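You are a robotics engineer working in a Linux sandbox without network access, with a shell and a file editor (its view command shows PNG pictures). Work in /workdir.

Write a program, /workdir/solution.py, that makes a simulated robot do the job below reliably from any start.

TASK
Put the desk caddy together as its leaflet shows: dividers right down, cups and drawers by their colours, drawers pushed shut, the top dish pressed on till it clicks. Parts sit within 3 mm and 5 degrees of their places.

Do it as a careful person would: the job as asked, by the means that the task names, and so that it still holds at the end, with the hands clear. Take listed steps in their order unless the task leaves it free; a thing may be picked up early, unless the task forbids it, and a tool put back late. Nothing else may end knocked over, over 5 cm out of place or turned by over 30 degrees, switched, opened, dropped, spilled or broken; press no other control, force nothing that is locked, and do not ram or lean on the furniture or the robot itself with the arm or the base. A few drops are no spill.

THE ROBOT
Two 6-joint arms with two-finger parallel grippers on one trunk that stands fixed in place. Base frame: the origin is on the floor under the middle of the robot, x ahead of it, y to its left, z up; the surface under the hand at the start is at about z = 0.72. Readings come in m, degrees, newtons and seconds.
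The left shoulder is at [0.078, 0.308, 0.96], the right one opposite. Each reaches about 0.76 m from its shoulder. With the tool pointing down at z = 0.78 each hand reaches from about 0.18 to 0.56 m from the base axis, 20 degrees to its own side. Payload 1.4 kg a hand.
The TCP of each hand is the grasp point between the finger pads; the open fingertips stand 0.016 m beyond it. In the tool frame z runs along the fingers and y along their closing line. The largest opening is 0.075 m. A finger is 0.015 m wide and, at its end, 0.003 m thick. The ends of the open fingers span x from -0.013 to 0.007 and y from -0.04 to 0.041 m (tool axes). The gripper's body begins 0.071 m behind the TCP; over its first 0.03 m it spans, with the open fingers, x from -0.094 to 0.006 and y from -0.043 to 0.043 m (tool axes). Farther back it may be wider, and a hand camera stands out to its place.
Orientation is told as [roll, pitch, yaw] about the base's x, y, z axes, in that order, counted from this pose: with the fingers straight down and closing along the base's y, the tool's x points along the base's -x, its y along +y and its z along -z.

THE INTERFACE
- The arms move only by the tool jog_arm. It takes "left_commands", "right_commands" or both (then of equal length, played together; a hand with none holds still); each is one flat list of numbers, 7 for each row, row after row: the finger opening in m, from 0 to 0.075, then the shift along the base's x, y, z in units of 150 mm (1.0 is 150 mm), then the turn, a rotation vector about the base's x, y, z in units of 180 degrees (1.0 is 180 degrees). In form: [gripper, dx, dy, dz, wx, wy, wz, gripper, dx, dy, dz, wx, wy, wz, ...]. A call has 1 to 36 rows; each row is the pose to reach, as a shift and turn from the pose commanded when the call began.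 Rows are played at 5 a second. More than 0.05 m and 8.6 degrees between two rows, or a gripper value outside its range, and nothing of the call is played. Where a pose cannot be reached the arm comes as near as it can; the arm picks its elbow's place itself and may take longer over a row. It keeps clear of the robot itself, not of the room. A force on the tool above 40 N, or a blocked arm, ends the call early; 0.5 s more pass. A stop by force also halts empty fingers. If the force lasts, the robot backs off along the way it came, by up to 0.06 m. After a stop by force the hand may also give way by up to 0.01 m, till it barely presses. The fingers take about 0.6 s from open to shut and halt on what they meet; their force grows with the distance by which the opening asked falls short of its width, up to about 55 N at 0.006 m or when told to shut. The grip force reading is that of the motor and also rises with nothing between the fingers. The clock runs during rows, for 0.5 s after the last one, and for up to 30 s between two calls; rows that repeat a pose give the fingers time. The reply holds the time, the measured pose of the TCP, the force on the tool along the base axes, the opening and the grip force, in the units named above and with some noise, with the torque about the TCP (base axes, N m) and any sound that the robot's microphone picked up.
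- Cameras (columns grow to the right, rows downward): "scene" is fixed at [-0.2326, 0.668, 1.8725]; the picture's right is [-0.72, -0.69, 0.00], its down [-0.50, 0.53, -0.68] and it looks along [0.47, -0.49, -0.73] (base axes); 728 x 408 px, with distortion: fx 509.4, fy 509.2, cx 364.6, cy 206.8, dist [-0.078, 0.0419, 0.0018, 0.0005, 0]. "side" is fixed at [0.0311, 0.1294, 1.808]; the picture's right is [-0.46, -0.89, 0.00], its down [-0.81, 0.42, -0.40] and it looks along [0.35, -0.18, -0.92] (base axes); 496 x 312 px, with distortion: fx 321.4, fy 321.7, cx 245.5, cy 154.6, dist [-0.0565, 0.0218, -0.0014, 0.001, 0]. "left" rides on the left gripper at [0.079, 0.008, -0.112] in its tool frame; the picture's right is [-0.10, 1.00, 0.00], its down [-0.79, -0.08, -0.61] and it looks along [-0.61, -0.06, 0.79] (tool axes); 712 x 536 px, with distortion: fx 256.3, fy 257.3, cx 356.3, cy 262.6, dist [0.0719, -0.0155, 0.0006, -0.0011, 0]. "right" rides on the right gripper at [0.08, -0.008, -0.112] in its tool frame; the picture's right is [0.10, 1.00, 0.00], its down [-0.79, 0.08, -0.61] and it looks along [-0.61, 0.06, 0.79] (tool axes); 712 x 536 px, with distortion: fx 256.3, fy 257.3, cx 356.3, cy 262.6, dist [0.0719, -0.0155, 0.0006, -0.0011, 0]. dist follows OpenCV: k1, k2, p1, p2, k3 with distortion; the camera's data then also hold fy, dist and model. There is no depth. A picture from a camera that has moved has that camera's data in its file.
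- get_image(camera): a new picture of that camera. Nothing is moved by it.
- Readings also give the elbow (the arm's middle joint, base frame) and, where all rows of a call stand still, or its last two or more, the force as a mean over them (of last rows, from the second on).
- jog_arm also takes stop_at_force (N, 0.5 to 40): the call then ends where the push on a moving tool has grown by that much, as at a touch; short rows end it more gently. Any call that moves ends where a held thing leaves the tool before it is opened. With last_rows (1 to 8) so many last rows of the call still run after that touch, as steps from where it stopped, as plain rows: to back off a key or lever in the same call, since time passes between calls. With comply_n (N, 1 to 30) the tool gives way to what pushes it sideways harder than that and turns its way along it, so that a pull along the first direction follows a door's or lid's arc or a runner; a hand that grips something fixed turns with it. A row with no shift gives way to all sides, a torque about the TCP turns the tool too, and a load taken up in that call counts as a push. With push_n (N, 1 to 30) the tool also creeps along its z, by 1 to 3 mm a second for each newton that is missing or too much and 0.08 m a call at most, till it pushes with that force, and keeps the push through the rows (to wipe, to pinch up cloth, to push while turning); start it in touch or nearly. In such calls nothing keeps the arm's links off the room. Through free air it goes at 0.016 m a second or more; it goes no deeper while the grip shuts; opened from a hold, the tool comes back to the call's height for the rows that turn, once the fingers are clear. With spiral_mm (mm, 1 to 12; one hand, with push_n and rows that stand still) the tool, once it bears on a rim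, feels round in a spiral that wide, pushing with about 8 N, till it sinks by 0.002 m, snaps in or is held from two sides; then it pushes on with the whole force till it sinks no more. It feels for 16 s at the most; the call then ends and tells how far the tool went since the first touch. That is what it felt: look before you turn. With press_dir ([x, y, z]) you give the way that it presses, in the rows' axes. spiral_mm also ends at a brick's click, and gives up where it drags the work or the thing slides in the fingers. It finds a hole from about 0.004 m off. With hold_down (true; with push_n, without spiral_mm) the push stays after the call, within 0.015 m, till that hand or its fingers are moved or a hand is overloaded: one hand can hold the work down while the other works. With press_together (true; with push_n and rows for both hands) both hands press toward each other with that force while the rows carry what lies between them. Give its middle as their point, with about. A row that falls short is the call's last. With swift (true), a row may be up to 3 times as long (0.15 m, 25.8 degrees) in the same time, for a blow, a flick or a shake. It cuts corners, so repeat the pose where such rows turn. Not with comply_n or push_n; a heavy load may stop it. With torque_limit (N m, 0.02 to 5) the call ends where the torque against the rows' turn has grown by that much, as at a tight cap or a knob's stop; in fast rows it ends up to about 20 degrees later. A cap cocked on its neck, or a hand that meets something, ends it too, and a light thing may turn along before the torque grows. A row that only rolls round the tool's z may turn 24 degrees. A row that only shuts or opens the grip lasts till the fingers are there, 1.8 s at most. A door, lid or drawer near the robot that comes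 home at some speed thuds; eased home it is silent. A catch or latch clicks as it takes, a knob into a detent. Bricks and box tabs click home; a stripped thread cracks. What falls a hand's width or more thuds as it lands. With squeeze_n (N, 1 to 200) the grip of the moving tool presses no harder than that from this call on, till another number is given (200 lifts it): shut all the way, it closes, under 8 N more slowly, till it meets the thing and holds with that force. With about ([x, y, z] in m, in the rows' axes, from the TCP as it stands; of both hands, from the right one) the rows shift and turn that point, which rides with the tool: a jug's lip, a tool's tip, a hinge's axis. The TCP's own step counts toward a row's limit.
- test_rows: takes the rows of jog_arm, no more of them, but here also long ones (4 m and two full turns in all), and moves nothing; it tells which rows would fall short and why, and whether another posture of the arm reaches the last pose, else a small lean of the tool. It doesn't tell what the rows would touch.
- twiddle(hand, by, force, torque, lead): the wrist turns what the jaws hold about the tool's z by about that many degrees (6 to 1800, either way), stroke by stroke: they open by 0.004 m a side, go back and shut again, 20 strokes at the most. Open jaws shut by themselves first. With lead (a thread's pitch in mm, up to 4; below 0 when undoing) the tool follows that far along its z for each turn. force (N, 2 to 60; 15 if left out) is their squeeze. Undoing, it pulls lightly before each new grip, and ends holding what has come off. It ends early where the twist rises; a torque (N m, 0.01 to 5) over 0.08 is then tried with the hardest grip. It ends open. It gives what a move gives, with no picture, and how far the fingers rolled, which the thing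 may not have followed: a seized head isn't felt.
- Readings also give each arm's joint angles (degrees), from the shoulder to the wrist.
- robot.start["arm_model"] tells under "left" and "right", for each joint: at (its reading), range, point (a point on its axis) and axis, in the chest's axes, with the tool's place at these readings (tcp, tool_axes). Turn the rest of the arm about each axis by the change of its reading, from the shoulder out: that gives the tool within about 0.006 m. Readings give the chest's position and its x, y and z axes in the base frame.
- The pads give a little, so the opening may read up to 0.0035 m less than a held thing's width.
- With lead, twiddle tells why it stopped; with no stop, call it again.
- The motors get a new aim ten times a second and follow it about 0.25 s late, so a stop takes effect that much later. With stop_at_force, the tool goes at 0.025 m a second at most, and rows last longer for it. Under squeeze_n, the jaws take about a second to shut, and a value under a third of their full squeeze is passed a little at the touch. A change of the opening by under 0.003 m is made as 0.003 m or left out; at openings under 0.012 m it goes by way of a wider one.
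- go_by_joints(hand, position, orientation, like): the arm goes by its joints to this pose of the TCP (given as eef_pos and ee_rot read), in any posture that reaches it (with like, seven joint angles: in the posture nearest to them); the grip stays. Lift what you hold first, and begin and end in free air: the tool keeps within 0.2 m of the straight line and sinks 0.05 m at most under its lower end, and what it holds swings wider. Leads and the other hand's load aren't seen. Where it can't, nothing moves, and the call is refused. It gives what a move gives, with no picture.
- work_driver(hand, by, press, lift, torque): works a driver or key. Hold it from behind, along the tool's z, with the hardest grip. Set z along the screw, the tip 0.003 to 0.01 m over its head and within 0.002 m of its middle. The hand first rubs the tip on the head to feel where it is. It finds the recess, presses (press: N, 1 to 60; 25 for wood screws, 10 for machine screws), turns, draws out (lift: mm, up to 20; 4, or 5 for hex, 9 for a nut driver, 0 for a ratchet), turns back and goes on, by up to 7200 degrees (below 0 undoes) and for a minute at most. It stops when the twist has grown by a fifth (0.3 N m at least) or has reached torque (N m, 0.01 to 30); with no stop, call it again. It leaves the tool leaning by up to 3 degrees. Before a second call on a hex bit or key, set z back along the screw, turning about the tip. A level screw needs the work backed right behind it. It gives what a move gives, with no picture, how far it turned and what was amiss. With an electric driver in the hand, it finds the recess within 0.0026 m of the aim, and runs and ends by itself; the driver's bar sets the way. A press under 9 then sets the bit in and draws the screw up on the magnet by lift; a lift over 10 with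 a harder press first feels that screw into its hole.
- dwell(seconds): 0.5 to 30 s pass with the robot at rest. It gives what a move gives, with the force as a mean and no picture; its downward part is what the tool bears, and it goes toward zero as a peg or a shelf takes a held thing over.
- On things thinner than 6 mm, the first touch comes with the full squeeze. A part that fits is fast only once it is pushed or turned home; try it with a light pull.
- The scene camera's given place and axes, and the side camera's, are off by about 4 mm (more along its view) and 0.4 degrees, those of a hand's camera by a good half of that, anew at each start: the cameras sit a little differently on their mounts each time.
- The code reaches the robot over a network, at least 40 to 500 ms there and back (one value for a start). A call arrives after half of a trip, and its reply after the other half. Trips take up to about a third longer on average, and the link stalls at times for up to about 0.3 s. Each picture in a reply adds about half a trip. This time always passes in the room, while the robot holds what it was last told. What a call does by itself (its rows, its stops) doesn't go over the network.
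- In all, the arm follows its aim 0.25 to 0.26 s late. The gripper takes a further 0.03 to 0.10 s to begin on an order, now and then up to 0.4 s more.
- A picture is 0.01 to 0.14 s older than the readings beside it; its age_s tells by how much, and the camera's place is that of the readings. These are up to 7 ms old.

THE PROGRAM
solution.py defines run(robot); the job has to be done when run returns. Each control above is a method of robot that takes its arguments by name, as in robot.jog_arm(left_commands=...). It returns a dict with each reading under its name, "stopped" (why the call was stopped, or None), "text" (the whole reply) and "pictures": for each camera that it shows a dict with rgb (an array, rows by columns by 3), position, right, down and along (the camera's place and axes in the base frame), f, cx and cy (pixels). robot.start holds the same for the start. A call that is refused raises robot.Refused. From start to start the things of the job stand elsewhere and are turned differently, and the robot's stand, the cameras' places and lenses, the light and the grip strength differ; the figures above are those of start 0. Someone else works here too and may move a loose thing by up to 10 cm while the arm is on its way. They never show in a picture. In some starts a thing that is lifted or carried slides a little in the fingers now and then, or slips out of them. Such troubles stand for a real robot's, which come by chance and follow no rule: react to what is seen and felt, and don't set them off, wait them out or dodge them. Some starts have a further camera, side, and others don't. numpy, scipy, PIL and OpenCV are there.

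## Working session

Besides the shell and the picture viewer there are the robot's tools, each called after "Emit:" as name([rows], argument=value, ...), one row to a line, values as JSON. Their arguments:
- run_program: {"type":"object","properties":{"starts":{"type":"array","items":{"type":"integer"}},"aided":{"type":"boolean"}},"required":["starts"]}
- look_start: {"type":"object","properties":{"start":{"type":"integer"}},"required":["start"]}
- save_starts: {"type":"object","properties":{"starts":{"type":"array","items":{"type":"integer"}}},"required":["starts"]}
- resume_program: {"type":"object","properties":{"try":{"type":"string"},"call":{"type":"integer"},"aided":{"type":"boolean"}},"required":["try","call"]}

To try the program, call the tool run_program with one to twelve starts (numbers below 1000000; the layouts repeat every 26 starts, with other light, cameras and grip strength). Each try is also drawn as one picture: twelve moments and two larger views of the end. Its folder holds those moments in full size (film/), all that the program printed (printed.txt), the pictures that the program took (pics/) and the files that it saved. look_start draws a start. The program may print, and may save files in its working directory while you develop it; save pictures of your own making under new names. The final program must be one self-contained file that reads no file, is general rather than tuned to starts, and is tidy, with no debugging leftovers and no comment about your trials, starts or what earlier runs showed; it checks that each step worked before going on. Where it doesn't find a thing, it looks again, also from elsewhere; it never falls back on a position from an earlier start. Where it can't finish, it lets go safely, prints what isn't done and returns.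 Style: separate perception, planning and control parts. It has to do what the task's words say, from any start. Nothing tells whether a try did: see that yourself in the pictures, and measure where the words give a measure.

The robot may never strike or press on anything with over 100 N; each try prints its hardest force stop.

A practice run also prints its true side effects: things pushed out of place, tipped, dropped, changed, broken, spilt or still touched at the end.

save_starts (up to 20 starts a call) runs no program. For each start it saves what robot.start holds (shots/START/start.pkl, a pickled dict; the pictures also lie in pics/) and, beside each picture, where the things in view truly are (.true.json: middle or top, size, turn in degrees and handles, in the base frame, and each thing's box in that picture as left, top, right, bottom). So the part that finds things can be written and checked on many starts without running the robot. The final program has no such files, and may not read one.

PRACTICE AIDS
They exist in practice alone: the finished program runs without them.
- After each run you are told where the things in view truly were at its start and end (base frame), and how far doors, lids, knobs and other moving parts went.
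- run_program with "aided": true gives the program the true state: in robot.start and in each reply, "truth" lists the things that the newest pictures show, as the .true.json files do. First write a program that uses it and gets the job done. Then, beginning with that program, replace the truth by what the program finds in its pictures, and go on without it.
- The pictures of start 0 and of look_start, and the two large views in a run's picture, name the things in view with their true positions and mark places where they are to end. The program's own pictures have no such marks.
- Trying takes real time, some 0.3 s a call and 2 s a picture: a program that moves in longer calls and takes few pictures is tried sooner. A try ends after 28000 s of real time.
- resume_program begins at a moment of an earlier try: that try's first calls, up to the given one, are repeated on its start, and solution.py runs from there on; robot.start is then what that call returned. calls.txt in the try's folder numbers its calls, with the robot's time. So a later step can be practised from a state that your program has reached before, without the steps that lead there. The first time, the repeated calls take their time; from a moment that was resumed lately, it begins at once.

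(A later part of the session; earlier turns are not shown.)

Emit:
run_program(starts=[120,121,122,123,124,125,126,127,128,129,130,131])

```text
start 120: the program ran to its end; ended at 853 s after 557 calls; force stops 0; side effects: none; picture: runs/046_start120/film.png
truly, at the start (base frame, m): caddy body middle [0.537, -0.017, 0.77], turned -94.0 degrees; low long divider middle [0.561, -0.311, 0.751], turned -90.0 degrees; tall long divider middle [0.611, -0.311, 0.759], turned -90.0 degrees; sloped cross divider middle [0.469, -0.276, 0.762], turned -90.0 degrees; sloped cross divider middle [0.469, -0.346, 0.762], turned -90.0 degrees; blue pen cup middle [0.359, -0.266, 0.773], turned -90.0 degrees; pink clip cup middle [0.359, -0.356, 0.761], turned -90.0 degrees; red caddy drawer middle [0.431, 0.281, 0.737], turned -94.0 degrees; yellow caddy drawer middle [0.426, 0.195, 0.737], turned -94.0 degrees; green caddy drawer middle [0.586, 0.271, 0.737], turned -94.0 degrees; caddy top dish middle [0.584, 0.185, 0.735], turned -94.0 degrees; caddy drawers tray middle [0.505, 0.233, 0.725], turned -94.0 degrees; packet of large gloves middle [0.611, 0.442, 0.723], its own corners [[0.498, 0.349, 0.721], [0.613, 0.355, 0.72], [0.613, 0.53, 0.72], [0.499, 0.534, 0.726]], 75% lying open; caddy dividers tray middle [0.481, -0.311, 0.729], turned -90.0 degrees
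truly, at the end (base frame, m): caddy body middle [0.524, -0.03, 0.77], turned -91.0 degrees; low long divider middle [0.504, -0.058, 0.751], turned -91.0 degrees; tall long divider middle [0.542, -0.059, 0.759], turned -91.0 degrees; sloped cross divider middle [0.524, -0.029, 0.762], turned -91.0 degrees; sloped cross divider middle [0.523, -0.088, 0.762], turned -91.0 degrees; blue pen cup middle [0.561, -0.058, 0.773], turned -92.0 degrees; pink clip cup middle [0.485, -0.057, 0.761], turned -91.0 degrees; red caddy drawer middle [0.519, 0.06, 0.737], turned -91.0 degrees; yellow caddy drawer middle [0.519, 0.061, 0.767], turned -91.0 degrees; green caddy drawer middle [0.519, 0.06, 0.797], turned -91.0 degrees; caddy top dish middle [0.526, 0.06, 0.825], turned -92.0 degrees; caddy dividers tray middle [0.478, -0.313, 0.729], turned -90.0 degrees; caddy drawers tray middle [0.505, 0.233, 0.725], turned -94.0 degrees; packet of large gloves middle [0.611, 0.442, 0.723], its own corners [[0.498, 0.349, 0.721], [0.613, 0.355, 0.72], [0.613, 0.53, 0.72], [0.499, 0.534, 0.726]], 75% lying open; loose stack of plastic gloves middle [0.584, -0.548, 0.723], its own corners [[0.527, -0.481, 0.722], [0.524, -0.614, 0.723], [0.664, -0.604, 0.723], [0.644, -0.473, 0.722]], 100% lying open
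truly, parts that move: upper organiser drawer slides from 0 (shut) to 145 (open) mm: 0 at the start, 0 to 0 on the way, 0 at the end; lower organiser drawer slides from 0 (shut) to 145 (open) mm: 0 at the start, 0 to 0 on the way, 0 at the end
Not done: nothing

start 121: the program ran to its end; ended at 856 s after 519 calls; force stops 0; side effects: none; picture: runs/046_start121/film.png
truly, at the start (base frame, m): caddy body middle [0.547, -0.031, 0.77], turned -88.0 degrees; low long divider middle [0.531, -0.283, 0.751], turned -81.0 degrees; tall long divider middle [0.581, -0.275, 0.759], turned -81.0 degrees; sloped cross divider middle [0.435, -0.263, 0.762], turned -81.0 degrees; sloped cross divider middle [0.446, -0.333, 0.762], turned -81.0 degrees; blue pen cup middle [0.325, -0.271, 0.773], turned -81.0 degrees; pink clip cup middle [0.339, -0.36, 0.761], turned -81.0 degrees; red caddy drawer middle [0.471, 0.268, 0.737], turned -88.0 degrees; yellow caddy drawer middle [0.474, 0.182, 0.737], turned -88.0 degrees; green caddy drawer middle [0.626, 0.275, 0.737], turned -88.0 degrees; caddy top dish middle [0.632, 0.189, 0.735], turned -88.0 degrees; caddy dividers tray middle [0.452, -0.296, 0.729], turned -81.0 degrees; packet of large gloves middle [0.611, 0.442, 0.723], its own corners [[0.498, 0.349, 0.721], [0.613, 0.355, 0.72], [0.613, 0.53, 0.72], [0.499, 0.534, 0.726]], 75% lying open; caddy drawers tray middle [0.548, 0.228, 0.725], turned -88.0 degrees; loose stack of plastic gloves middle [0.584, -0.548, 0.723], its own corners [[0.527, -0.481, 0.722], [0.524, -0.614, 0.723], [0.664, -0.604, 0.723], [0.644, -0.473, 0.722]], 100% lying open
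truly, at the end (base frame, m): caddy body middle [0.526, -0.034, 0.77], turned -93.0 degrees; low long divider middle [0.506, -0.061, 0.751], turned -93.0 degrees; tall long divider middle [0.544, -0.063, 0.759], turned -93.0 degrees; sloped cross divider middle [0.526, -0.033, 0.762], turned -92.0 degrees; sloped cross divider middle [0.523, -0.092, 0.762], turned -93.0 degrees; blue pen cup middle [0.562, -0.065, 0.773], turned -93.0 degrees; pink clip cup middle [0.486, -0.061, 0.761], turned -92.0 degrees; red caddy drawer middle [0.523, 0.057, 0.737], turned -93.0 degrees; yellow caddy drawer middle [0.523, 0.056, 0.767], turned -93.0 degrees; green caddy drawer middle [0.523, 0.057, 0.797], turned -93.0 degrees; caddy top dish middle [0.531, 0.056, 0.825], turned -94.0 degrees; caddy dividers tray middle [0.45, -0.295, 0.729], turned -81.0 degrees; caddy drawers tray middle [0.548, 0.228, 0.725], turned -88.0 degrees; packet of large gloves middle [0.611, 0.442, 0.723], its own corners [[0.498, 0.349, 0.721], [0.613, 0.355, 0.72], [0.613, 0.53, 0.72], [0.499, 0.534, 0.726]], 75% lying open; loose stack of plastic gloves middle [0.584, -0.548, 0.723], its own corners [[0.527, -0.481, 0.722], [0.524, -0.614, 0.723], [0.664, -0.604, 0.723], [0.644, -0.473, 0.722]], 100% lying open; desk caddy leaflet middle [0.76, -0.258, 0.853], turned -94.0 degrees
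truly, parts that move: upper organiser drawer slides from 0 (shut) to 145 (open) mm: 0 at the start, 0 to 0 on the way, 0 at the end; lower organiser drawer slides from 0 (shut) to 145 (open) mm: 0 at the start, 0 to 0 on the way, 0 at the end
Not done: nothing

start 122: the program ran to its end; ended at 872 s after 546 calls; force stops 0; side effects: none; picture: runs/046_start122/film.png
truly, at the start (base frame, m): caddy body middle [0.547, -0.015, 0.77], turned -98.0 degrees; low long divider middle [0.582, -0.303, 0.751], turned -100.0 degrees; tall long divider middle [0.631, -0.311, 0.759], turned -100.0 degrees; sloped cross divider middle [0.497, -0.253, 0.762], turned -100.0 degrees; sloped cross divider middle [0.485, -0.322, 0.762], turned -100.0 degrees; blue pen cup middle [0.391, -0.224, 0.773], turned -100.0 degrees; pink clip cup middle [0.375, -0.313, 0.761], turned -100.0 degrees; red caddy drawer middle [0.391, 0.278, 0.737], turned -92.0 degrees; yellow caddy drawer middle [0.388, 0.192, 0.737], turned -92.0 degrees; green caddy drawer middle [0.546, 0.274, 0.737], turned -92.0 degrees; caddy top dish middle [0.546, 0.188, 0.735], turned -92.0 degrees; caddy drawers tray middle [0.465, 0.233, 0.725], turned -92.0 degrees; packet of large gloves middle [0.611, 0.442, 0.723], its own corners [[0.498, 0.349, 0.721], [0.613, 0.355, 0.72], [0.613, 0.53, 0.72], [0.499, 0.534, 0.726]], 75% lying open; caddy dividers tray middle [0.503, -0.289, 0.729], turned -100.0 degrees; loose stack of plastic gloves middle [0.584, -0.548, 0.723], its own corners [[0.527, -0.481, 0.722], [0.524, -0.614, 0.723], [0.664, -0.604, 0.723], [0.644, -0.473, 0.722]], 100% lying open
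truly, at the end (base frame, m): caddy body middle [0.529, -0.028, 0.77], turned -94.0 degrees; low long divider middle [0.508, -0.055, 0.751], turned -94.0 degrees; tall long divider middle [0.545, -0.058, 0.759], turned -94.0 degrees; sloped cross divider middle [0.528, -0.027, 0.762], turned -93.0 degrees; sloped cross divider middle [0.525, -0.086, 0.762], turned -94.0 degrees; blue pen cup middle [0.567, -0.059, 0.773], turned -94.0 degrees; pink clip cup middle [0.489, -0.054, 0.761], turned -93.0 degrees; red caddy drawer middle [0.527, 0.063, 0.737], turned -94.0 degrees; yellow caddy drawer middle [0.527, 0.062, 0.767], turned -94.0 degrees; green caddy drawer middle [0.527, 0.062, 0.797], turned -94.0 degrees; caddy top dish middle [0.535, 0.062, 0.825], turned -94.0 degrees; caddy drawers tray middle [0.465, 0.233, 0.725], turned -92.0 degrees; caddy dividers tray middle [0.495, -0.288, 0.729], turned -99.0 degrees; packet of large gloves middle [0.611, 0.442, 0.723], its own corners [[0.498, 0.349, 0.721], [0.613, 0.355, 0.72], [0.613, 0.53, 0.72], [0.499, 0.534, 0.726]], 75% lying open; loose stack of plastic gloves middle [0.584, -0.548, 0.723], its own corners [[0.527, -0.481, 0.722], [0.524, -0.614, 0.723], [0.664, -0.604, 0.723], [0.644, -0.473, 0.722]], 100% lying open
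truly, parts that move: upper organiser drawer slides from 0 (shut) to 145 (open) mm: 0 at the start, 0 to 0 on the way, 0 at the end; lower organiser drawer slides from 0 (shut) to 145 (open) mm: 0 at the start, 0 to 0 on the way, 0 at the end
Setback: the body is not where it was.
Not done: nothing

start 123: the program ran to its end; ended at 848 s after 563 calls; force stops 0; side effects: none; picture: runs/046_start123/film.png
truly, at the start (base frame, m): caddy body middle [0.504, -0.027, 0.77], turned -91.0 degrees; low long divider middle [0.525, -0.274, 0.751], turned -87.0 degrees; tall long divider middle [0.575, -0.271, 0.759], turned -87.0 degrees; sloped cross divider middle [0.431, -0.243, 0.762], turned -87.0 degrees; sloped cross divider middle [0.435, -0.313, 0.762], turned -87.0 degrees; blue pen cup middle [0.321, -0.239, 0.773], turned -87.0 degrees; pink clip cup middle [0.326, -0.329, 0.761], turned -87.0 degrees; red caddy drawer middle [0.396, 0.264, 0.737], turned -89.0 degrees; yellow caddy drawer middle [0.398, 0.178, 0.737], turned -89.0 degrees; green caddy drawer middle [0.551, 0.267, 0.737], turned -89.0 degrees; caddy top dish middle [0.556, 0.181, 0.735], turned -89.0 degrees; caddy dividers tray middle [0.445, -0.278, 0.729], turned -87.0 degrees; caddy drawers tray middle [0.473, 0.223, 0.725], turned -89.0 degrees; packet of large gloves middle [0.611, 0.442, 0.723], its own corners [[0.498, 0.349, 0.721], [0.613, 0.355, 0.72], [0.613, 0.53, 0.72], [0.499, 0.534, 0.726]], 75% lying open; loose stack of plastic gloves middle [0.584, -0.548, 0.723], its own corners [[0.527, -0.481, 0.722], [0.524, -0.614, 0.723], [0.664, -0.604, 0.723], [0.644, -0.473, 0.722]], 100% lying open
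truly, at the end (base frame, m): caddy body middle [0.521, -0.034, 0.77], turned -89.0 degrees; low long divider middle [0.502, -0.063, 0.751], turned -89.0 degrees; tall long divider middle [0.541, -0.063, 0.759], turned -89.0 degrees; sloped cross divider middle [0.521, -0.033, 0.762], turned -89.0 degrees; sloped cross divider middle [0.522, -0.093, 0.762], turned -89.0 degrees; blue pen cup middle [0.559, -0.061, 0.773], turned -89.0 degrees; pink clip cup middle [0.483, -0.064, 0.761], turned -88.0 degrees; red caddy drawer middle [0.512, 0.055, 0.737], turned -89.0 degrees; yellow caddy drawer middle [0.512, 0.055, 0.767], turned -89.0 degrees; green caddy drawer middle [0.513, 0.056, 0.797], turned -89.0 degrees; caddy top dish middle [0.52, 0.056, 0.825], turned -89.0 degrees; caddy dividers tray middle [0.445, -0.277, 0.729], turned -87.0 degrees; caddy drawers tray middle [0.473, 0.223, 0.725], turned -89.0 degrees; packet of large gloves middle [0.611, 0.442, 0.723], its own corners [[0.498, 0.349, 0.721], [0.613, 0.355, 0.72], [0.613, 0.53, 0.72], [0.499, 0.534, 0.726]], 75% lying open; loose stack of plastic gloves middle [0.584, -0.548, 0.723], its own corners [[0.527, -0.481, 0.722], [0.524, -0.614, 0.723], [0.664, -0.604, 0.723], [0.644, -0.473, 0.722]], 100% lying open
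truly, parts that move: upper organiser drawer slides from 0 (shut) to 145 (open) mm: 0 at the start, 0 to 0 on the way, 0 at the end; lower organiser drawer slides from 0 (shut) to 145 (open) mm: 0 at the start, 0 to 0 on the way, 0 at the end
Not done: nothing

start 124: the program ran to its end; ended at 986 s after 611 calls; force stops 0; side effects: none; picture: runs/046_start124/film.png
truly, at the start (base frame, m): caddy body middle [0.558, -0.034, 0.77], turned -88.0 degrees; low long divider middle [0.584, -0.325, 0.751], turned -103.0 degrees; tall long divider middle [0.633, -0.337, 0.759], turned -103.0 degrees; sloped cross divider middle [0.503, -0.27, 0.762], turned -103.0 degrees; sloped cross divider middle [0.486, -0.338, 0.762], turned -103.0 degrees; blue pen cup middle [0.398, -0.234, 0.773], turned -103.0 degrees; pink clip cup middle [0.377, -0.322, 0.761], turned -103.0 degrees; red caddy drawer middle [0.392, 0.255, 0.737], turned -90.0 degrees; yellow caddy drawer middle [0.392, 0.169, 0.737], turned -90.0 degrees; green caddy drawer middle [0.547, 0.255, 0.737], turned -90.0 degrees; caddy top dish middle [0.55, 0.169, 0.735], turned -90.0 degrees; caddy drawers tray middle [0.468, 0.212, 0.725], turned -90.0 degrees; packet of large gloves middle [0.611, 0.442, 0.723], its own corners [[0.498, 0.349, 0.721], [0.613, 0.355, 0.72], [0.613, 0.53, 0.72], [0.499, 0.534, 0.726]], 75% lying open; caddy dividers tray middle [0.506, -0.306, 0.729], turned -103.0 degrees; loose stack of plastic gloves middle [0.584, -0.548, 0.723], its own corners [[0.527, -0.481, 0.722], [0.524, -0.614, 0.723], [0.664, -0.604, 0.723], [0.644, -0.473, 0.722]], 100% lying open
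truly, at the end (base frame, m): caddy body middle [0.52, -0.038, 0.77], turned -89.0 degrees; low long divider middle [0.501, -0.066, 0.751], turned -89.0 degrees; tall long divider middle [0.539, -0.066, 0.759], turned -89.0 degrees; sloped cross divider middle [0.52, -0.036, 0.762], turned -89.0 degrees; sloped cross divider middle [0.521, -0.095, 0.762], turned -89.0 degrees; blue pen cup middle [0.559, -0.065, 0.773], turned -89.0 degrees; pink clip cup middle [0.482, -0.067, 0.761], turned -88.0 degrees; red caddy drawer middle [0.511, 0.052, 0.737], turned -89.0 degrees; yellow caddy drawer middle [0.511, 0.052, 0.767], turned -89.0 degrees; green caddy drawer middle [0.511, 0.052, 0.797], turned -89.0 degrees; caddy top dish middle [0.518, 0.052, 0.825], turned -89.0 degrees; caddy dividers tray middle [0.499, -0.307, 0.729], turned -104.0 degrees; caddy drawers tray middle [0.468, 0.212, 0.725], turned -90.0 degrees; packet of large gloves middle [0.611, 0.442, 0.723], its own corners [[0.498, 0.349, 0.721], [0.613, 0.355, 0.72], [0.613, 0.53, 0.72], [0.499, 0.534, 0.726]], 75% lying open; loose stack of plastic gloves middle [0.584, -0.548, 0.723], its own corners [[0.527, -0.481, 0.722], [0.524, -0.614, 0.723], [0.664, -0.604, 0.723], [0.644, -0.473, 0.722]], 100% lying open
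truly, parts that move: upper organiser drawer slides from 0 (shut) to 145 (open) mm: 0 at the start, 0 to 0 on the way, 0 at the end; lower organiser drawer slides from 0 (shut) to 145 (open) mm: 0 at the start, 0 to 0 on the way, 0 at the end
Not done: nothing

start 125: the program ran to its end; ended at 861 s after 536 calls; force stops 0; side effects: none; picture: runs/046_start125/film.png
truly, at the start (base frame, m): caddy body middle [0.541, -0.032, 0.77], turned -99.0 degrees; low long divider middle [0.536, -0.297, 0.751], turned -95.0 degrees; tall long divider middle [0.586, -0.302, 0.759], turned -95.0 degrees; sloped cross divider middle [0.447, -0.255, 0.762], turned -95.0 degrees; sloped cross divider middle [0.441, -0.325, 0.762], turned -95.0 degrees; blue pen cup middle [0.339, -0.236, 0.773], turned -95.0 degrees; pink clip cup middle [0.331, -0.325, 0.761], turned -95.0 degrees; red caddy drawer middle [0.408, 0.269, 0.737], turned -93.0 degrees; yellow caddy drawer middle [0.404, 0.183, 0.737], turned -93.0 degrees; green caddy drawer middle [0.563, 0.261, 0.737], turned -93.0 degrees; caddy top dish middle [0.562, 0.175, 0.735], turned -93.0 degrees; caddy drawers tray middle [0.482, 0.222, 0.725], turned -93.0 degrees; caddy dividers tray middle [0.456, -0.291, 0.729], turned -95.0 degrees; loose stack of plastic gloves middle [0.584, -0.548, 0.723], its own corners [[0.527, -0.481, 0.722], [0.524, -0.614, 0.723], [0.664, -0.604, 0.723], [0.644, -0.473, 0.722]], 100% lying open
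truly, at the end (base frame, m): caddy body middle [0.525, -0.046, 0.77], turned -91.0 degrees; low long divider middle [0.505, -0.075, 0.751], turned -91.0 degrees; tall long divider middle [0.543, -0.075, 0.759], turned -91.0 degrees; sloped cross divider middle [0.525, -0.046, 0.762], turned -90.0 degrees; sloped cross divider middle [0.524, -0.105, 0.762], turned -91.0 degrees; blue pen cup middle [0.562, -0.075, 0.773], turned -90.0 degrees; pink clip cup middle [0.485, -0.074, 0.761], turned -90.0 degrees; red caddy drawer middle [0.519, 0.044, 0.737], turned -91.0 degrees; yellow caddy drawer middle [0.52, 0.044, 0.767], turned -91.0 degrees; green caddy drawer middle [0.52, 0.044, 0.797], turned -91.0 degrees; caddy top dish middle [0.527, 0.044, 0.825], turned -92.0 degrees; caddy dividers tray middle [0.456, -0.291, 0.729], turned -95.0 degrees; caddy drawers tray middle [0.482, 0.222, 0.725], turned -93.0 degrees; packet of large gloves middle [0.611, 0.442, 0.723], its own corners [[0.498, 0.349, 0.721], [0.613, 0.355, 0.72], [0.613, 0.53, 0.72], [0.499, 0.534, 0.726]], 75% lying open; loose stack of plastic gloves middle [0.584, -0.548, 0.723], its own corners [[0.527, -0.481, 0.722], [0.524, -0.614, 0.723], [0.664, -0.604, 0.723], [0.644, -0.473, 0.722]], 100% lying open
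truly, parts that move: upper organiser drawer slides from 0 (shut) to 145 (open) mm: 0 at the start, 0 to 0 on the way, 0 at the end; lower organiser drawer slides from 0 (shut) to 145 (open) mm: 0 at the start, 0 to 0 on the way, 0 at the end
Not done: nothing

start 126: the program ran to its end; ended at 997 s after 535 calls; force stops 0; side effects: none; picture: runs/046_start126/film.png
truly, at the start (base frame, m): caddy body middle [0.521, -0.014, 0.77], turned -108.0 degrees; low long divider middle [0.546, -0.285, 0.751], turned -81.0 degrees; tall long divider middle [0.595, -0.277, 0.759], turned -81.0 degrees; sloped cross divider middle [0.449, -0.265, 0.762], turned -81.0 degrees; sloped cross divider middle [0.46, -0.334, 0.762], turned -81.0 degrees; blue pen cup middle [0.339, -0.272, 0.773], turned -81.0 degrees; pink clip cup middle [0.353, -0.361, 0.761], turned -81.0 degrees; red caddy drawer middle [0.364, 0.284, 0.737], turned -92.0 degrees; yellow caddy drawer middle [0.361, 0.198, 0.737], turned -92.0 degrees; green caddy drawer middle [0.519, 0.28, 0.737], turned -92.0 degrees; caddy top dish middle [0.519, 0.194, 0.735], turned -92.0 degrees; caddy drawers tray middle [0.438, 0.239, 0.725], turned -92.0 degrees; caddy dividers tray middle [0.467, -0.297, 0.729], turned -81.0 degrees; packet of large gloves middle [0.611, 0.442, 0.723], its own corners [[0.498, 0.349, 0.721], [0.613, 0.355, 0.72], [0.613, 0.53, 0.72], [0.499, 0.534, 0.726]], 75% lying open; loose stack of plastic gloves middle [0.584, -0.548, 0.723], its own corners [[0.527, -0.481, 0.722], [0.524, -0.614, 0.723], [0.664, -0.604, 0.723], [0.644, -0.473, 0.722]], 100% lying open
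truly, at the end (base frame, m): caddy body middle [0.511, -0.027, 0.77], turned -93.0 degrees; low long divider middle [0.49, -0.054, 0.751], turned -93.0 degrees; tall long divider middle [0.528, -0.056, 0.759], turned -93.0 degrees; sloped cross divider middle [0.51, -0.026, 0.762], turned -92.0 degrees; sloped cross divider middle [0.508, -0.085, 0.762], turned -93.0 degrees; blue pen cup middle [0.548, -0.057, 0.773], turned -93.0 degrees; pink clip cup middle [0.471, -0.054, 0.761], turned -93.0 degrees; red caddy drawer middle [0.507, 0.063, 0.737], turned -92.0 degrees; yellow caddy drawer middle [0.507, 0.063, 0.767], turned -92.0 degrees; green caddy drawer middle [0.508, 0.064, 0.797], turned -93.0 degrees; caddy top dish middle [0.515, 0.063, 0.825], turned -93.0 degrees; caddy drawers tray middle [0.438, 0.239, 0.725], turned -92.0 degrees; caddy dividers tray middle [0.466, -0.297, 0.729], turned -81.0 degrees; packet of large gloves middle [0.611, 0.442, 0.723], its own corners [[0.498, 0.349, 0.721], [0.613, 0.355, 0.72], [0.613, 0.53, 0.72], [0.499, 0.534, 0.726]], 75% lying open; loose stack of plastic gloves middle [0.584, -0.548, 0.723], its own corners [[0.527, -0.481, 0.722], [0.524, -0.614, 0.723], [0.664, -0.604, 0.723], [0.644, -0.473, 0.722]], 100% lying open
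truly, parts that move: upper organiser drawer slides from 0 (shut) to 145 (open) mm: 0 at the start, 0 to 0 on the way, 0 at the end; lower organiser drawer slides from 0 (shut) to 145 (open) mm: 0 at the start, 0 to 0 on the way, 0 at the end
Not done: nothing

start 127: the program ran to its end; ended at 904 s after 523 calls; force stops 0; side effects: none; picture: runs/046_start127/film.png
truly, at the start (base frame, m): caddy body middle [0.557, -0.021, 0.77], turned -114.0 degrees; low long divider middle [0.593, -0.292, 0.751], turned -86.0 degrees; tall long divider middle [0.642, -0.288, 0.759], turned -86.0 degrees; sloped cross divider middle [0.498, -0.264, 0.762], turned -86.0 degrees; sloped cross divider middle [0.503, -0.333, 0.762], turned -86.0 degrees; blue pen cup middle [0.388, -0.262, 0.773], turned -86.0 degrees; pink clip cup middle [0.394, -0.351, 0.761], turned -86.0 degrees; red caddy drawer middle [0.394, 0.284, 0.737], turned -91.0 degrees; yellow caddy drawer middle [0.392, 0.198, 0.737], turned -91.0 degrees; green caddy drawer middle [0.549, 0.282, 0.737], turned -91.0 degrees; caddy top dish middle [0.55, 0.196, 0.735], turned -91.0 degrees; caddy drawers tray middle [0.469, 0.24, 0.725], turned -91.0 degrees; packet of large gloves middle [0.611, 0.442, 0.723], its own corners [[0.498, 0.349, 0.721], [0.613, 0.355, 0.72], [0.613, 0.53, 0.72], [0.499, 0.534, 0.726]], 75% lying open; caddy dividers tray middle [0.513, -0.298, 0.729], turned -86.0 degrees; loose stack of plastic gloves middle [0.584, -0.548, 0.723], its own corners [[0.527, -0.481, 0.722], [0.524, -0.614, 0.723], [0.664, -0.604, 0.723], [0.644, -0.473, 0.722]], 100% lying open
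truly, at the end (base frame, m): caddy body middle [0.519, -0.044, 0.77], turned -92.0 degrees; low long divider middle [0.499, -0.072, 0.751], turned -92.0 degrees; tall long divider middle [0.537, -0.074, 0.759], turned -92.0 degrees; sloped cross divider middle [0.518, -0.043, 0.762], turned -92.0 degrees; sloped cross divider middle [0.517, -0.102, 0.762], turned -92.0 degrees; blue pen cup middle [0.555, -0.075, 0.773], turned -93.0 degrees; pink clip cup middle [0.48, -0.071, 0.761], turned -92.0 degrees; red caddy drawer middle [0.514, 0.047, 0.737], turned -92.0 degrees; yellow caddy drawer middle [0.515, 0.047, 0.767], turned -92.0 degrees; green caddy drawer middle [0.514, 0.047, 0.797], turned -92.0 degrees; caddy top dish middle [0.522, 0.046, 0.825], turned -92.0 degrees; caddy drawers tray middle [0.469, 0.24, 0.725], turned -91.0 degrees; caddy dividers tray middle [0.496, -0.294, 0.729], turned -85.0 degrees; packet of large gloves middle [0.611, 0.442, 0.723], its own corners [[0.498, 0.349, 0.721], [0.613, 0.355, 0.72], [0.613, 0.53, 0.72], [0.499, 0.534, 0.726]], 75% lying open; loose stack of plastic gloves middle [0.584, -0.548, 0.723], its own corners [[0.527, -0.481, 0.722], [0.524, -0.614, 0.723], [0.664, -0.604, 0.723], [0.644, -0.473, 0.722]], 100% lying open
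truly, parts that move: upper organiser drawer slides from 0 (shut) to 145 (open) mm: 0 at the start, 0 to 0 on the way, 0 at the end; lower organiser drawer slides from 0 (shut) to 145 (open) mm: 0 at the start, 0 to 0 on the way, 0 at the end
Not done: nothing

start 128: the program ran to its end; ended at 929 s after 537 calls; force stops 0; side effects: none; picture: runs/046_start128/film.png
truly, at the start (base frame, m): caddy body middle [0.567, -0.041, 0.77], turned -82.0 degrees; low long divider middle [0.565, -0.302, 0.751], turned -91.0 degrees; tall long divider middle [0.615, -0.303, 0.759], turned -91.0 degrees; sloped cross divider middle [0.474, -0.264, 0.762], turned -91.0 degrees; sloped cross divider middle [0.472, -0.334, 0.762], turned -91.0 degrees; blue pen cup middle [0.364, -0.252, 0.773], turned -91.0 degrees; pink clip cup middle [0.362, -0.342, 0.761], turned -91.0 degrees; red caddy drawer middle [0.375, 0.276, 0.737], turned -89.0 degrees; yellow caddy drawer middle [0.376, 0.19, 0.737], turned -89.0 degrees; green caddy drawer middle [0.53, 0.278, 0.737], turned -89.0 degrees; caddy top dish middle [0.534, 0.192, 0.735], turned -89.0 degrees; caddy drawers tray middle [0.452, 0.234, 0.725], turned -89.0 degrees; packet of large gloves middle [0.611, 0.442, 0.723], its own corners [[0.498, 0.349, 0.721], [0.613, 0.355, 0.72], [0.613, 0.53, 0.72], [0.499, 0.534, 0.726]], 75% lying open; caddy dividers tray middle [0.485, -0.3, 0.729], turned -91.0 degrees
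truly, at the end (base frame, m): caddy body middle [0.523, -0.047, 0.77], turned -93.0 degrees; low long divider middle [0.502, -0.075, 0.751], turned -93.0 degrees; tall long divider middle [0.54, -0.077, 0.759], turned -93.0 degrees; sloped cross divider middle [0.523, -0.047, 0.762], turned -92.0 degrees; sloped cross divider middle [0.52, -0.105, 0.762], turned -93.0 degrees; blue pen cup middle [0.56, -0.078, 0.773], turned -93.0 degrees; pink clip cup middle [0.482, -0.074, 0.761], turned -92.0 degrees; red caddy drawer middle [0.52, 0.043, 0.737], turned -93.0 degrees; yellow caddy drawer middle [0.52, 0.043, 0.767], turned -93.0 degrees; green caddy drawer middle [0.52, 0.043, 0.797], turned -93.0 degrees; caddy top dish middle [0.528, 0.042, 0.825], turned -92.0 degrees; caddy drawers tray middle [0.452, 0.234, 0.725], turned -89.0 degrees; caddy dividers tray middle [0.479, -0.297, 0.729], turned -91.0 degrees; packet of large gloves middle [0.611, 0.442, 0.723], its own corners [[0.498, 0.349, 0.721], [0.613, 0.355, 0.72], [0.613, 0.53, 0.72], [0.499, 0.534, 0.726]], 75% lying open; loose stack of plastic gloves middle [0.584, -0.548, 0.723], its own corners [[0.527, -0.481, 0.722], [0.524, -0.614, 0.723], [0.664, -0.604, 0.723], [0.644, -0.473, 0.722]], 100% lying open
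truly, parts that move: upper organiser drawer slides from 0 (shut) to 145 (open) mm: 0 at the start, 0 to 0 on the way, 0 at the end; lower organiser drawer slides from 0 (shut) to 145 (open) mm: 0 at the start, 0 to 0 on the way, 0 at the end
Not done: nothing

start 129: the program ran to its end; ended at 893 s after 582 calls; force stops 0; side effects: none; picture: runs/046_start129/film.png
truly, at the start (base frame, m): caddy body middle [0.493, -0.036, 0.77], turned -104.0 degrees; low long divider middle [0.571, -0.332, 0.751], turned -96.0 degrees; tall long divider middle [0.621, -0.337, 0.759], turned -96.0 degrees; sloped cross divider middle [0.484, -0.287, 0.762], turned -96.0 degrees; sloped cross divider middle [0.476, -0.356, 0.762], turned -96.0 degrees; blue pen cup middle [0.376, -0.264, 0.773], turned -96.0 degrees; pink clip cup middle [0.366, -0.354, 0.761], turned -96.0 degrees; red caddy drawer middle [0.375, 0.269, 0.737], turned -93.0 degrees; yellow caddy drawer middle [0.371, 0.183, 0.737], turned -93.0 degrees; green caddy drawer middle [0.53, 0.261, 0.737], turned -93.0 degrees; caddy top dish middle [0.528, 0.175, 0.735], turned -93.0 degrees; caddy drawers tray middle [0.449, 0.222, 0.725], turned -93.0 degrees; caddy dividers tray middle [0.492, -0.323, 0.729], turned -96.0 degrees
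truly, at the end (base frame, m): caddy body middle [0.52, -0.035, 0.77], turned -90.0 degrees; low long divider middle [0.501, -0.063, 0.751], turned -90.0 degrees; tall long divider middle [0.54, -0.063, 0.759], turned -90.0 degrees; sloped cross divider middle [0.52, -0.034, 0.762], turned -89.0 degrees; sloped cross divider middle [0.52, -0.093, 0.762], turned -89.0 degrees; blue pen cup middle [0.558, -0.062, 0.773], turned -90.0 degrees; pink clip cup middle [0.483, -0.064, 0.761], turned -89.0 degrees; red caddy drawer middle [0.512, 0.055, 0.737], turned -90.0 degrees; yellow caddy drawer middle [0.512, 0.055, 0.767], turned -90.0 degrees; green caddy drawer middle [0.512, 0.055, 0.797], turned -89.0 degrees; caddy top dish middle [0.519, 0.055, 0.825], turned -90.0 degrees; caddy dividers tray middle [0.491, -0.323, 0.729], turned -96.0 degrees; caddy drawers tray middle [0.449, 0.222, 0.725], turned -93.0 degrees; packet of large gloves middle [0.611, 0.442, 0.723], its own corners [[0.498, 0.349, 0.721], [0.613, 0.355, 0.72], [0.613, 0.53, 0.72], [0.499, 0.534, 0.726]], 75% lying open; loose stack of plastic gloves middle [0.584, -0.548, 0.723], its own corners [[0.527, -0.481, 0.722], [0.524, -0.614, 0.723], [0.664, -0.604, 0.723], [0.644, -0.473, 0.722]], 100% lying open
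truly, parts that move: upper organiser drawer slides from 0 (shut) to 145 (open) mm: 0 at the start, 0 to 0 on the way, 0 at the end; lower organiser drawer slides from 0 (shut) to 145 (open) mm: 0 at the start, 0 to 0 on the way, 0 at the end
Not done: nothing

start 130: the program ran to its end; ended at 1026 s after 608 calls; force stops 0; side effects: none; picture: runs/046_start130/film.png
truly, at the start (base frame, m): caddy body middle [0.562, -0.061, 0.77], turned -96.0 degrees; low long divider middle [0.542, -0.314, 0.751], turned -91.0 degrees; tall long divider middle [0.592, -0.315, 0.759], turned -91.0 degrees; sloped cross divider middle [0.451, -0.278, 0.762], turned -91.0 degrees; sloped cross divider middle [0.45, -0.348, 0.762], turned -91.0 degrees; blue pen cup middle [0.341, -0.266, 0.773], turned -91.0 degrees; pink clip cup middle [0.339, -0.356, 0.761], turned -91.0 degrees; red caddy drawer middle [0.364, 0.278, 0.737], turned -93.0 degrees; yellow caddy drawer middle [0.36, 0.192, 0.737], turned -93.0 degrees; green caddy drawer middle [0.519, 0.27, 0.737], turned -93.0 degrees; caddy top dish middle [0.518, 0.184, 0.735], turned -93.0 degrees; caddy drawers tray middle [0.438, 0.231, 0.725], turned -93.0 degrees; caddy dividers tray middle [0.462, -0.313, 0.729], turned -91.0 degrees; packet of large gloves middle [0.611, 0.442, 0.723], its own corners [[0.498, 0.349, 0.721], [0.613, 0.355, 0.72], [0.613, 0.53, 0.72], [0.499, 0.534, 0.726]], 75% lying open; loose stack of plastic gloves middle [0.584, -0.548, 0.723], its own corners [[0.527, -0.481, 0.722], [0.524, -0.614, 0.723], [0.664, -0.604, 0.723], [0.644, -0.473, 0.722]], 100% lying open
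truly, at the end (base frame, m): caddy body middle [0.513, -0.042, 0.77], turned -94.0 degrees; low long divider middle [0.492, -0.069, 0.751], turned -94.0 degrees; tall long divider middle [0.53, -0.071, 0.759], turned -94.0 degrees; sloped cross divider middle [0.513, -0.041, 0.762], turned -93.0 degrees; sloped cross divider middle [0.509, -0.1, 0.762], turned -93.0 degrees; blue pen cup middle [0.548, -0.072, 0.773], turned -94.0 degrees; pink clip cup middle [0.472, -0.068, 0.761], turned -93.0 degrees; red caddy drawer middle [0.511, 0.048, 0.737], turned -93.0 degrees; yellow caddy drawer middle [0.511, 0.048, 0.767], turned -94.0 degrees; green caddy drawer middle [0.511, 0.048, 0.797], turned -94.0 degrees; caddy top dish middle [0.518, 0.048, 0.825], turned -94.0 degrees; caddy dividers tray middle [0.462, -0.313, 0.729], turned -91.0 degrees; caddy drawers tray middle [0.438, 0.231, 0.725], turned -93.0 degrees; packet of large gloves middle [0.611, 0.442, 0.723], its own corners [[0.498, 0.349, 0.721], [0.613, 0.355, 0.72], [0.613, 0.53, 0.72], [0.499, 0.534, 0.726]], 75% lying open; loose stack of plastic gloves middle [0.584, -0.548, 0.723], its own corners [[0.527, -0.481, 0.722], [0.524, -0.614, 0.723], [0.664, -0.604, 0.723], [0.644, -0.473, 0.722]], 100% lying open
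truly, parts that move: upper organiser drawer slides from 0 (shut) to 145 (open) mm: 0 at the start, 0 to 0 on the way, 0 at the end; lower organiser drawer slides from 0 (shut) to 145 (open) mm: 0 at the start, 0 to 0 on the way, 0 at the end
Setback: the pink cup is not right home.
Not done: nothing

start 131: the program ran to its end; ended at 925 s after 557 calls; force stops 0; side effects: none; picture: runs/046_start131/film.png
truly, at the start (base frame, m): caddy body middle [0.514, -0.027, 0.77], turned -94.0 degrees; low long divider middle [0.573, -0.285, 0.751], turned -77.0 degrees; tall long divider middle [0.622, -0.274, 0.759], turned -77.0 degrees; sloped cross divider middle [0.475, -0.272, 0.762], turned -77.0 degrees; sloped cross divider middle [0.491, -0.34, 0.762], turned -77.0 degrees; blue pen cup middle [0.366, -0.286, 0.773], turned -77.0 degrees; pink clip cup middle [0.386, -0.374, 0.761], turned -77.0 degrees; red caddy drawer middle [0.384, 0.287, 0.737], turned -90.0 degrees; yellow caddy drawer middle [0.384, 0.201, 0.737], turned -90.0 degrees; green caddy drawer middle [0.539, 0.287, 0.737], turned -90.0 degrees; caddy top dish middle [0.542, 0.201, 0.735], turned -90.0 degrees; caddy drawers tray middle [0.46, 0.244, 0.725], turned -90.0 degrees; caddy dividers tray middle [0.495, -0.303, 0.729], turned -77.0 degrees; loose stack of plastic gloves middle [0.584, -0.548, 0.723], its own corners [[0.527, -0.481, 0.722], [0.524, -0.614, 0.723], [0.664, -0.604, 0.723], [0.644, -0.473, 0.722]], 100% lying open
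truly, at the end (base frame, m): caddy body middle [0.514, -0.026, 0.77], turned -95.0 degrees; low long divider middle [0.493, -0.052, 0.751], turned -95.0 degrees; tall long divider middle [0.53, -0.056, 0.759], turned -95.0 degrees; sloped cross divider middle [0.514, -0.025, 0.762], turned -95.0 degrees; sloped cross divider middle [0.509, -0.083, 0.762], turned -95.0 degrees; blue pen cup middle [0.55, -0.059, 0.773], turned -95.0 degrees; pink clip cup middle [0.473, -0.051, 0.761], turned -95.0 degrees; red caddy drawer middle [0.515, 0.064, 0.737], turned -95.0 degrees; yellow caddy drawer middle [0.515, 0.065, 0.767], turned -95.0 degrees; green caddy drawer middle [0.515, 0.064, 0.797], turned -95.0 degrees; caddy top dish middle [0.522, 0.064, 0.825], turned -95.0 degrees; caddy drawers tray middle [0.46, 0.244, 0.725], turned -90.0 degrees; caddy dividers tray middle [0.483, -0.302, 0.729], turned -77.0 degrees; packet of large gloves middle [0.611, 0.442, 0.723], its own corners [[0.498, 0.349, 0.721], [0.613, 0.355, 0.72], [0.613, 0.53, 0.72], [0.499, 0.534, 0.726]], 75% lying open; loose stack of plastic gloves middle [0.584, -0.548, 0.723], its own corners [[0.527, -0.481, 0.722], [0.524, -0.614, 0.723], [0.664, -0.604, 0.723], [0.644, -0.473, 0.722]], 100% lying open
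truly, parts that move: upper organiser drawer slides from 0 (shut) to 145 (open) mm: 0 at the start, 0 to 0 on the way, 0 at the end; lower organiser drawer slides from 0 (shut) to 145 (open) mm: 0 at the start, 0 to 0 on the way, 0 at the end
Not done: nothing
```

```bash
cd /workdir/dev; cat > end046.txt <<'EOF'
120 -91: 524 -30|504 -58|542 -59|524 -29|523 -88|561 -58|485 -57|519 60|519 61|519 60|526 60
121 -93: 526 -34|506 -61|544 -63|526 -33|523 -92|562 -65|486 -61|523 57|523 56|523 57|531 56
122 -94: 529 -28|508 -55|545 -58|528 -27|525 -86|567 -59|489 -54|527 63|527 62|527 62|535 62
123 -89: 521 -34|502 -63|541 -63|521 -33|522 -93|559 -61|483 -64|512 55|512 55|513 56|520 56
124 -89: 520 -38|501 -66|539 -66|520 -36|521 -95|559 -65|482 -67|511 52|511 52|511 52|518 52
125 -91: 525 -46|505 -75|543 -75|525 -46|524 -105|562 -75|485 -74|519 44|520 44|520 44|527 44
126 -93: 511 -27|490 -54|528 -56|510 -26|508 -85|548 -57|471 -54|507 63|507 63|508 64|515 63
127 -92: 519 -44|499 -72|537 -74|518 -43|517 -102|555 -75|480 -71|514 47|515 47|514 47|522 46
128 -93: 523 -47|502 -75|540 -77|523 -47|520 -105|560 -78|482 -74|520 43|520 43|520 43|528 42
129 -90: 520 -35|501 -63|540 -63|520 -34|520 -93|558 -62|483 -64|512 55|512 55|512 55|519 55
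130 -94: 513 -42|492 -69|530 -71|513 -41|509 -100|548 -72|472 -68|511 48|511 48|511 48|518 48
131 -95: 514 -26|493 -52|530 -56|514 -25|509 -83|550 -59|473 -51|515 64|515 65|515 64|522 64
EOF
python3 score.py end046.txt; cd ..; md5sum solution.py final045.py runs/046_start131/solution.py; cat runs/046_*/printed.txt | sort | uniq -c
```

```text
120 worst 1.7 blue   | dividers 0.4 | cups [-1.3 -1.1] [-0.6  0.3] | drawers out [0.  0.1 0. ] | dish 0.0
121 worst 1.6 blue   | dividers 0.4 | cups [ 0.8 -1.4] [ 0.8 -0.1] | drawers out [1.  0.9 1. ] | dish 0.1
122 worst 1.9 blue   | dividers 0.6 | cups [-0.3  1.9] [0.2 1.1] | drawers out [0.8 0.8 0.8] | dish 0.3
123 worst 2.0 blue   | dividers 0.6 | cups [-1.5 -1.3] [0.5 0.1] | drawers out [1.2 1.2 0.1] | dish 0.5
124 worst 0.6 crossL | dividers 0.6 | cups [-0.3  0.1] [0.3 0.4] | drawers out [0.2 0.2 0.2] | dish 0.5
125 worst 1.4 blue   | dividers 0.6 | cups [-0.8 -1.1] [-0.2 -0.7] | drawers out [ 0.9 -0.1 -0.1] | dish 0.5
126 worst 1.0 red    | dividers 0.6 | cups [-0.1  0.2] [0.6 0.6] | drawers out [ 0.9  0.9 -0.1] | dish 0.2
127 worst 1.7 blue   | dividers 0.8 | cups [ 1.  -1.4] [-0.4  0.9] | drawers out [ 0.9 -0.1  0.9] | dish 0.3
128 worst 0.8 red    | dividers 0.6 | cups [-0.1  0.2] [ 0.2 -0.5] | drawers out [0.8 0.8 0.8] | dish 0.4
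129 worst 1.5 pink   | dividers 0.8 | cups [-0.9 -0.9] [0.4 1.4] | drawers out [0.2 0.2 0.2] | dish 0.3
130 worst 1.7 blue   | dividers 0.4 | cups [-0.5 -1.7] [ 0.2 -0.4] | drawers out [0.2 0.2 0.2] | dish 0.3
131 worst 1.7 blue   | dividers 0.6 | cups [1.7 0.1] [0.5 0.1] | drawers out [-0.  0. -0.] | dish 0.1
491df2b3959ba4464fd6389ea87c3be9  solution.py
491df2b3959ba4464fd6389ea87c3be9  final045.py
491df2b3959ba4464fd6389ea87c3be9  runs/046_start131/solution.py
     12 Not done: nothing
      1 Setback: the body is not where it was.
      1 Setback: the pink cup is not right home.
```

View /workdir/runs/046_start122/film.png

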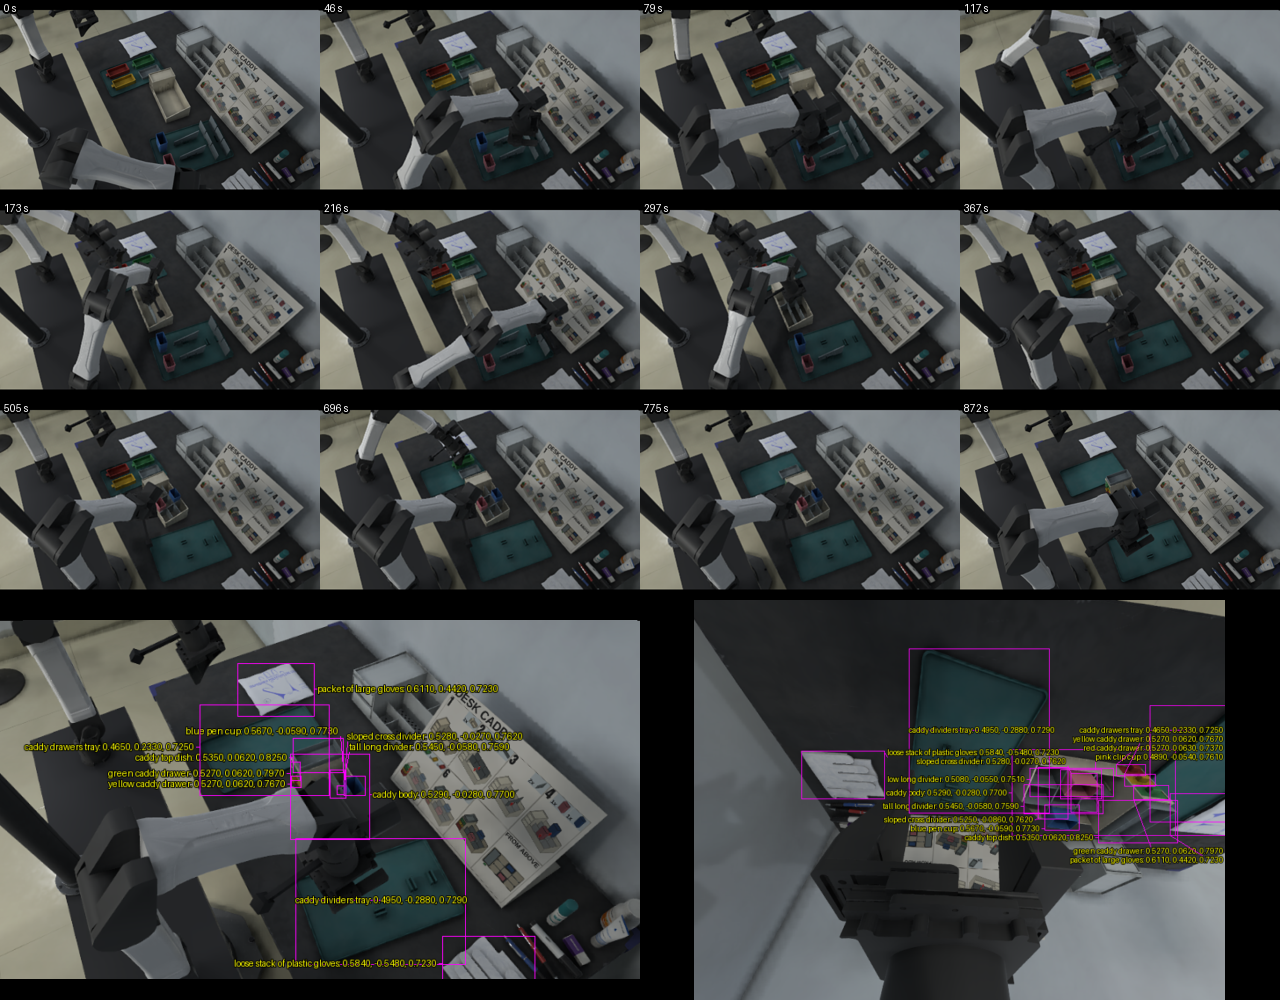

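View /workdir/runs/046_start130/film.png

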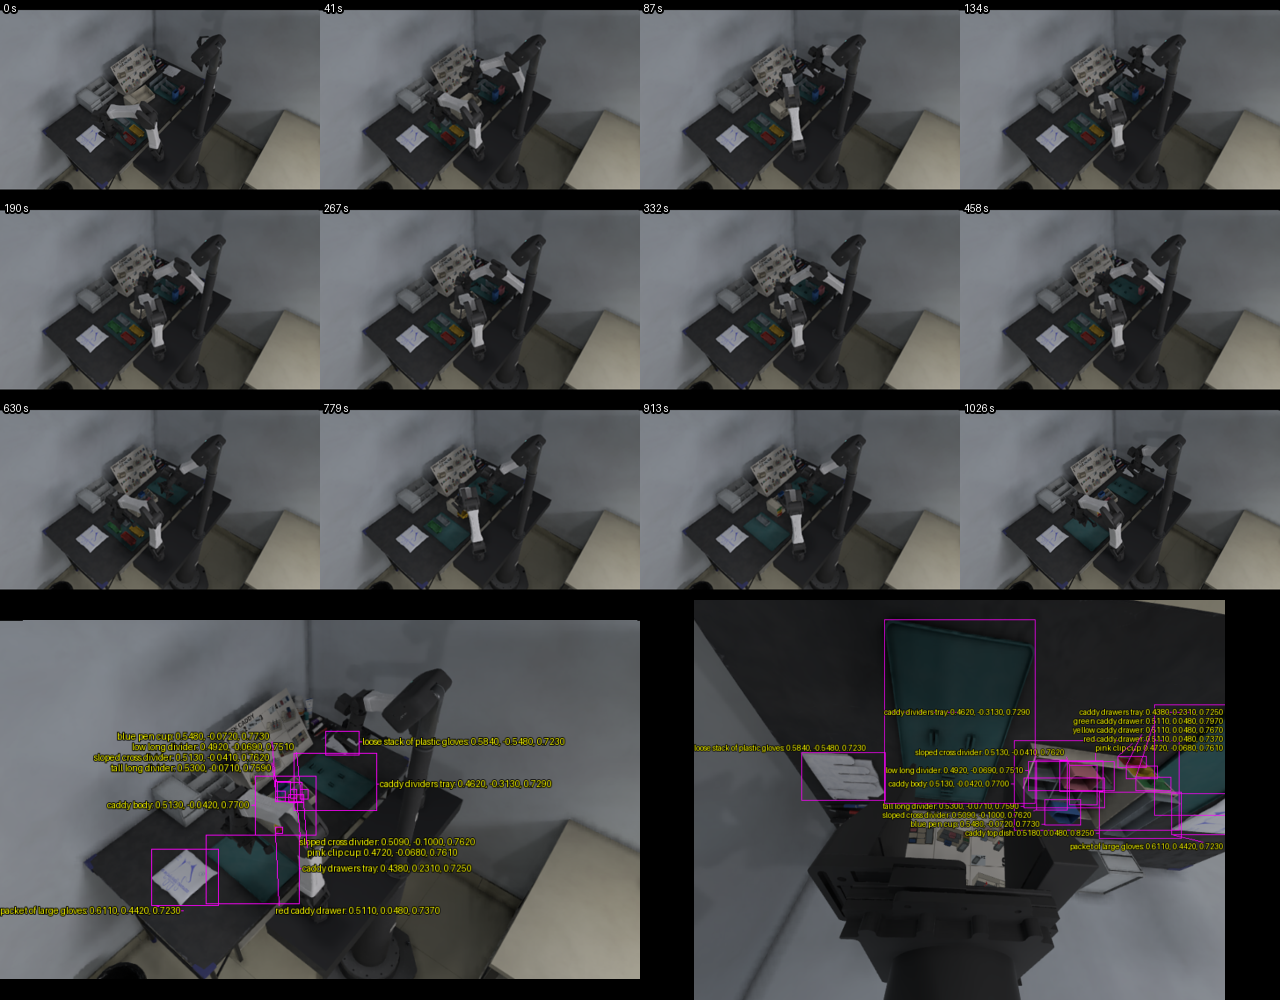

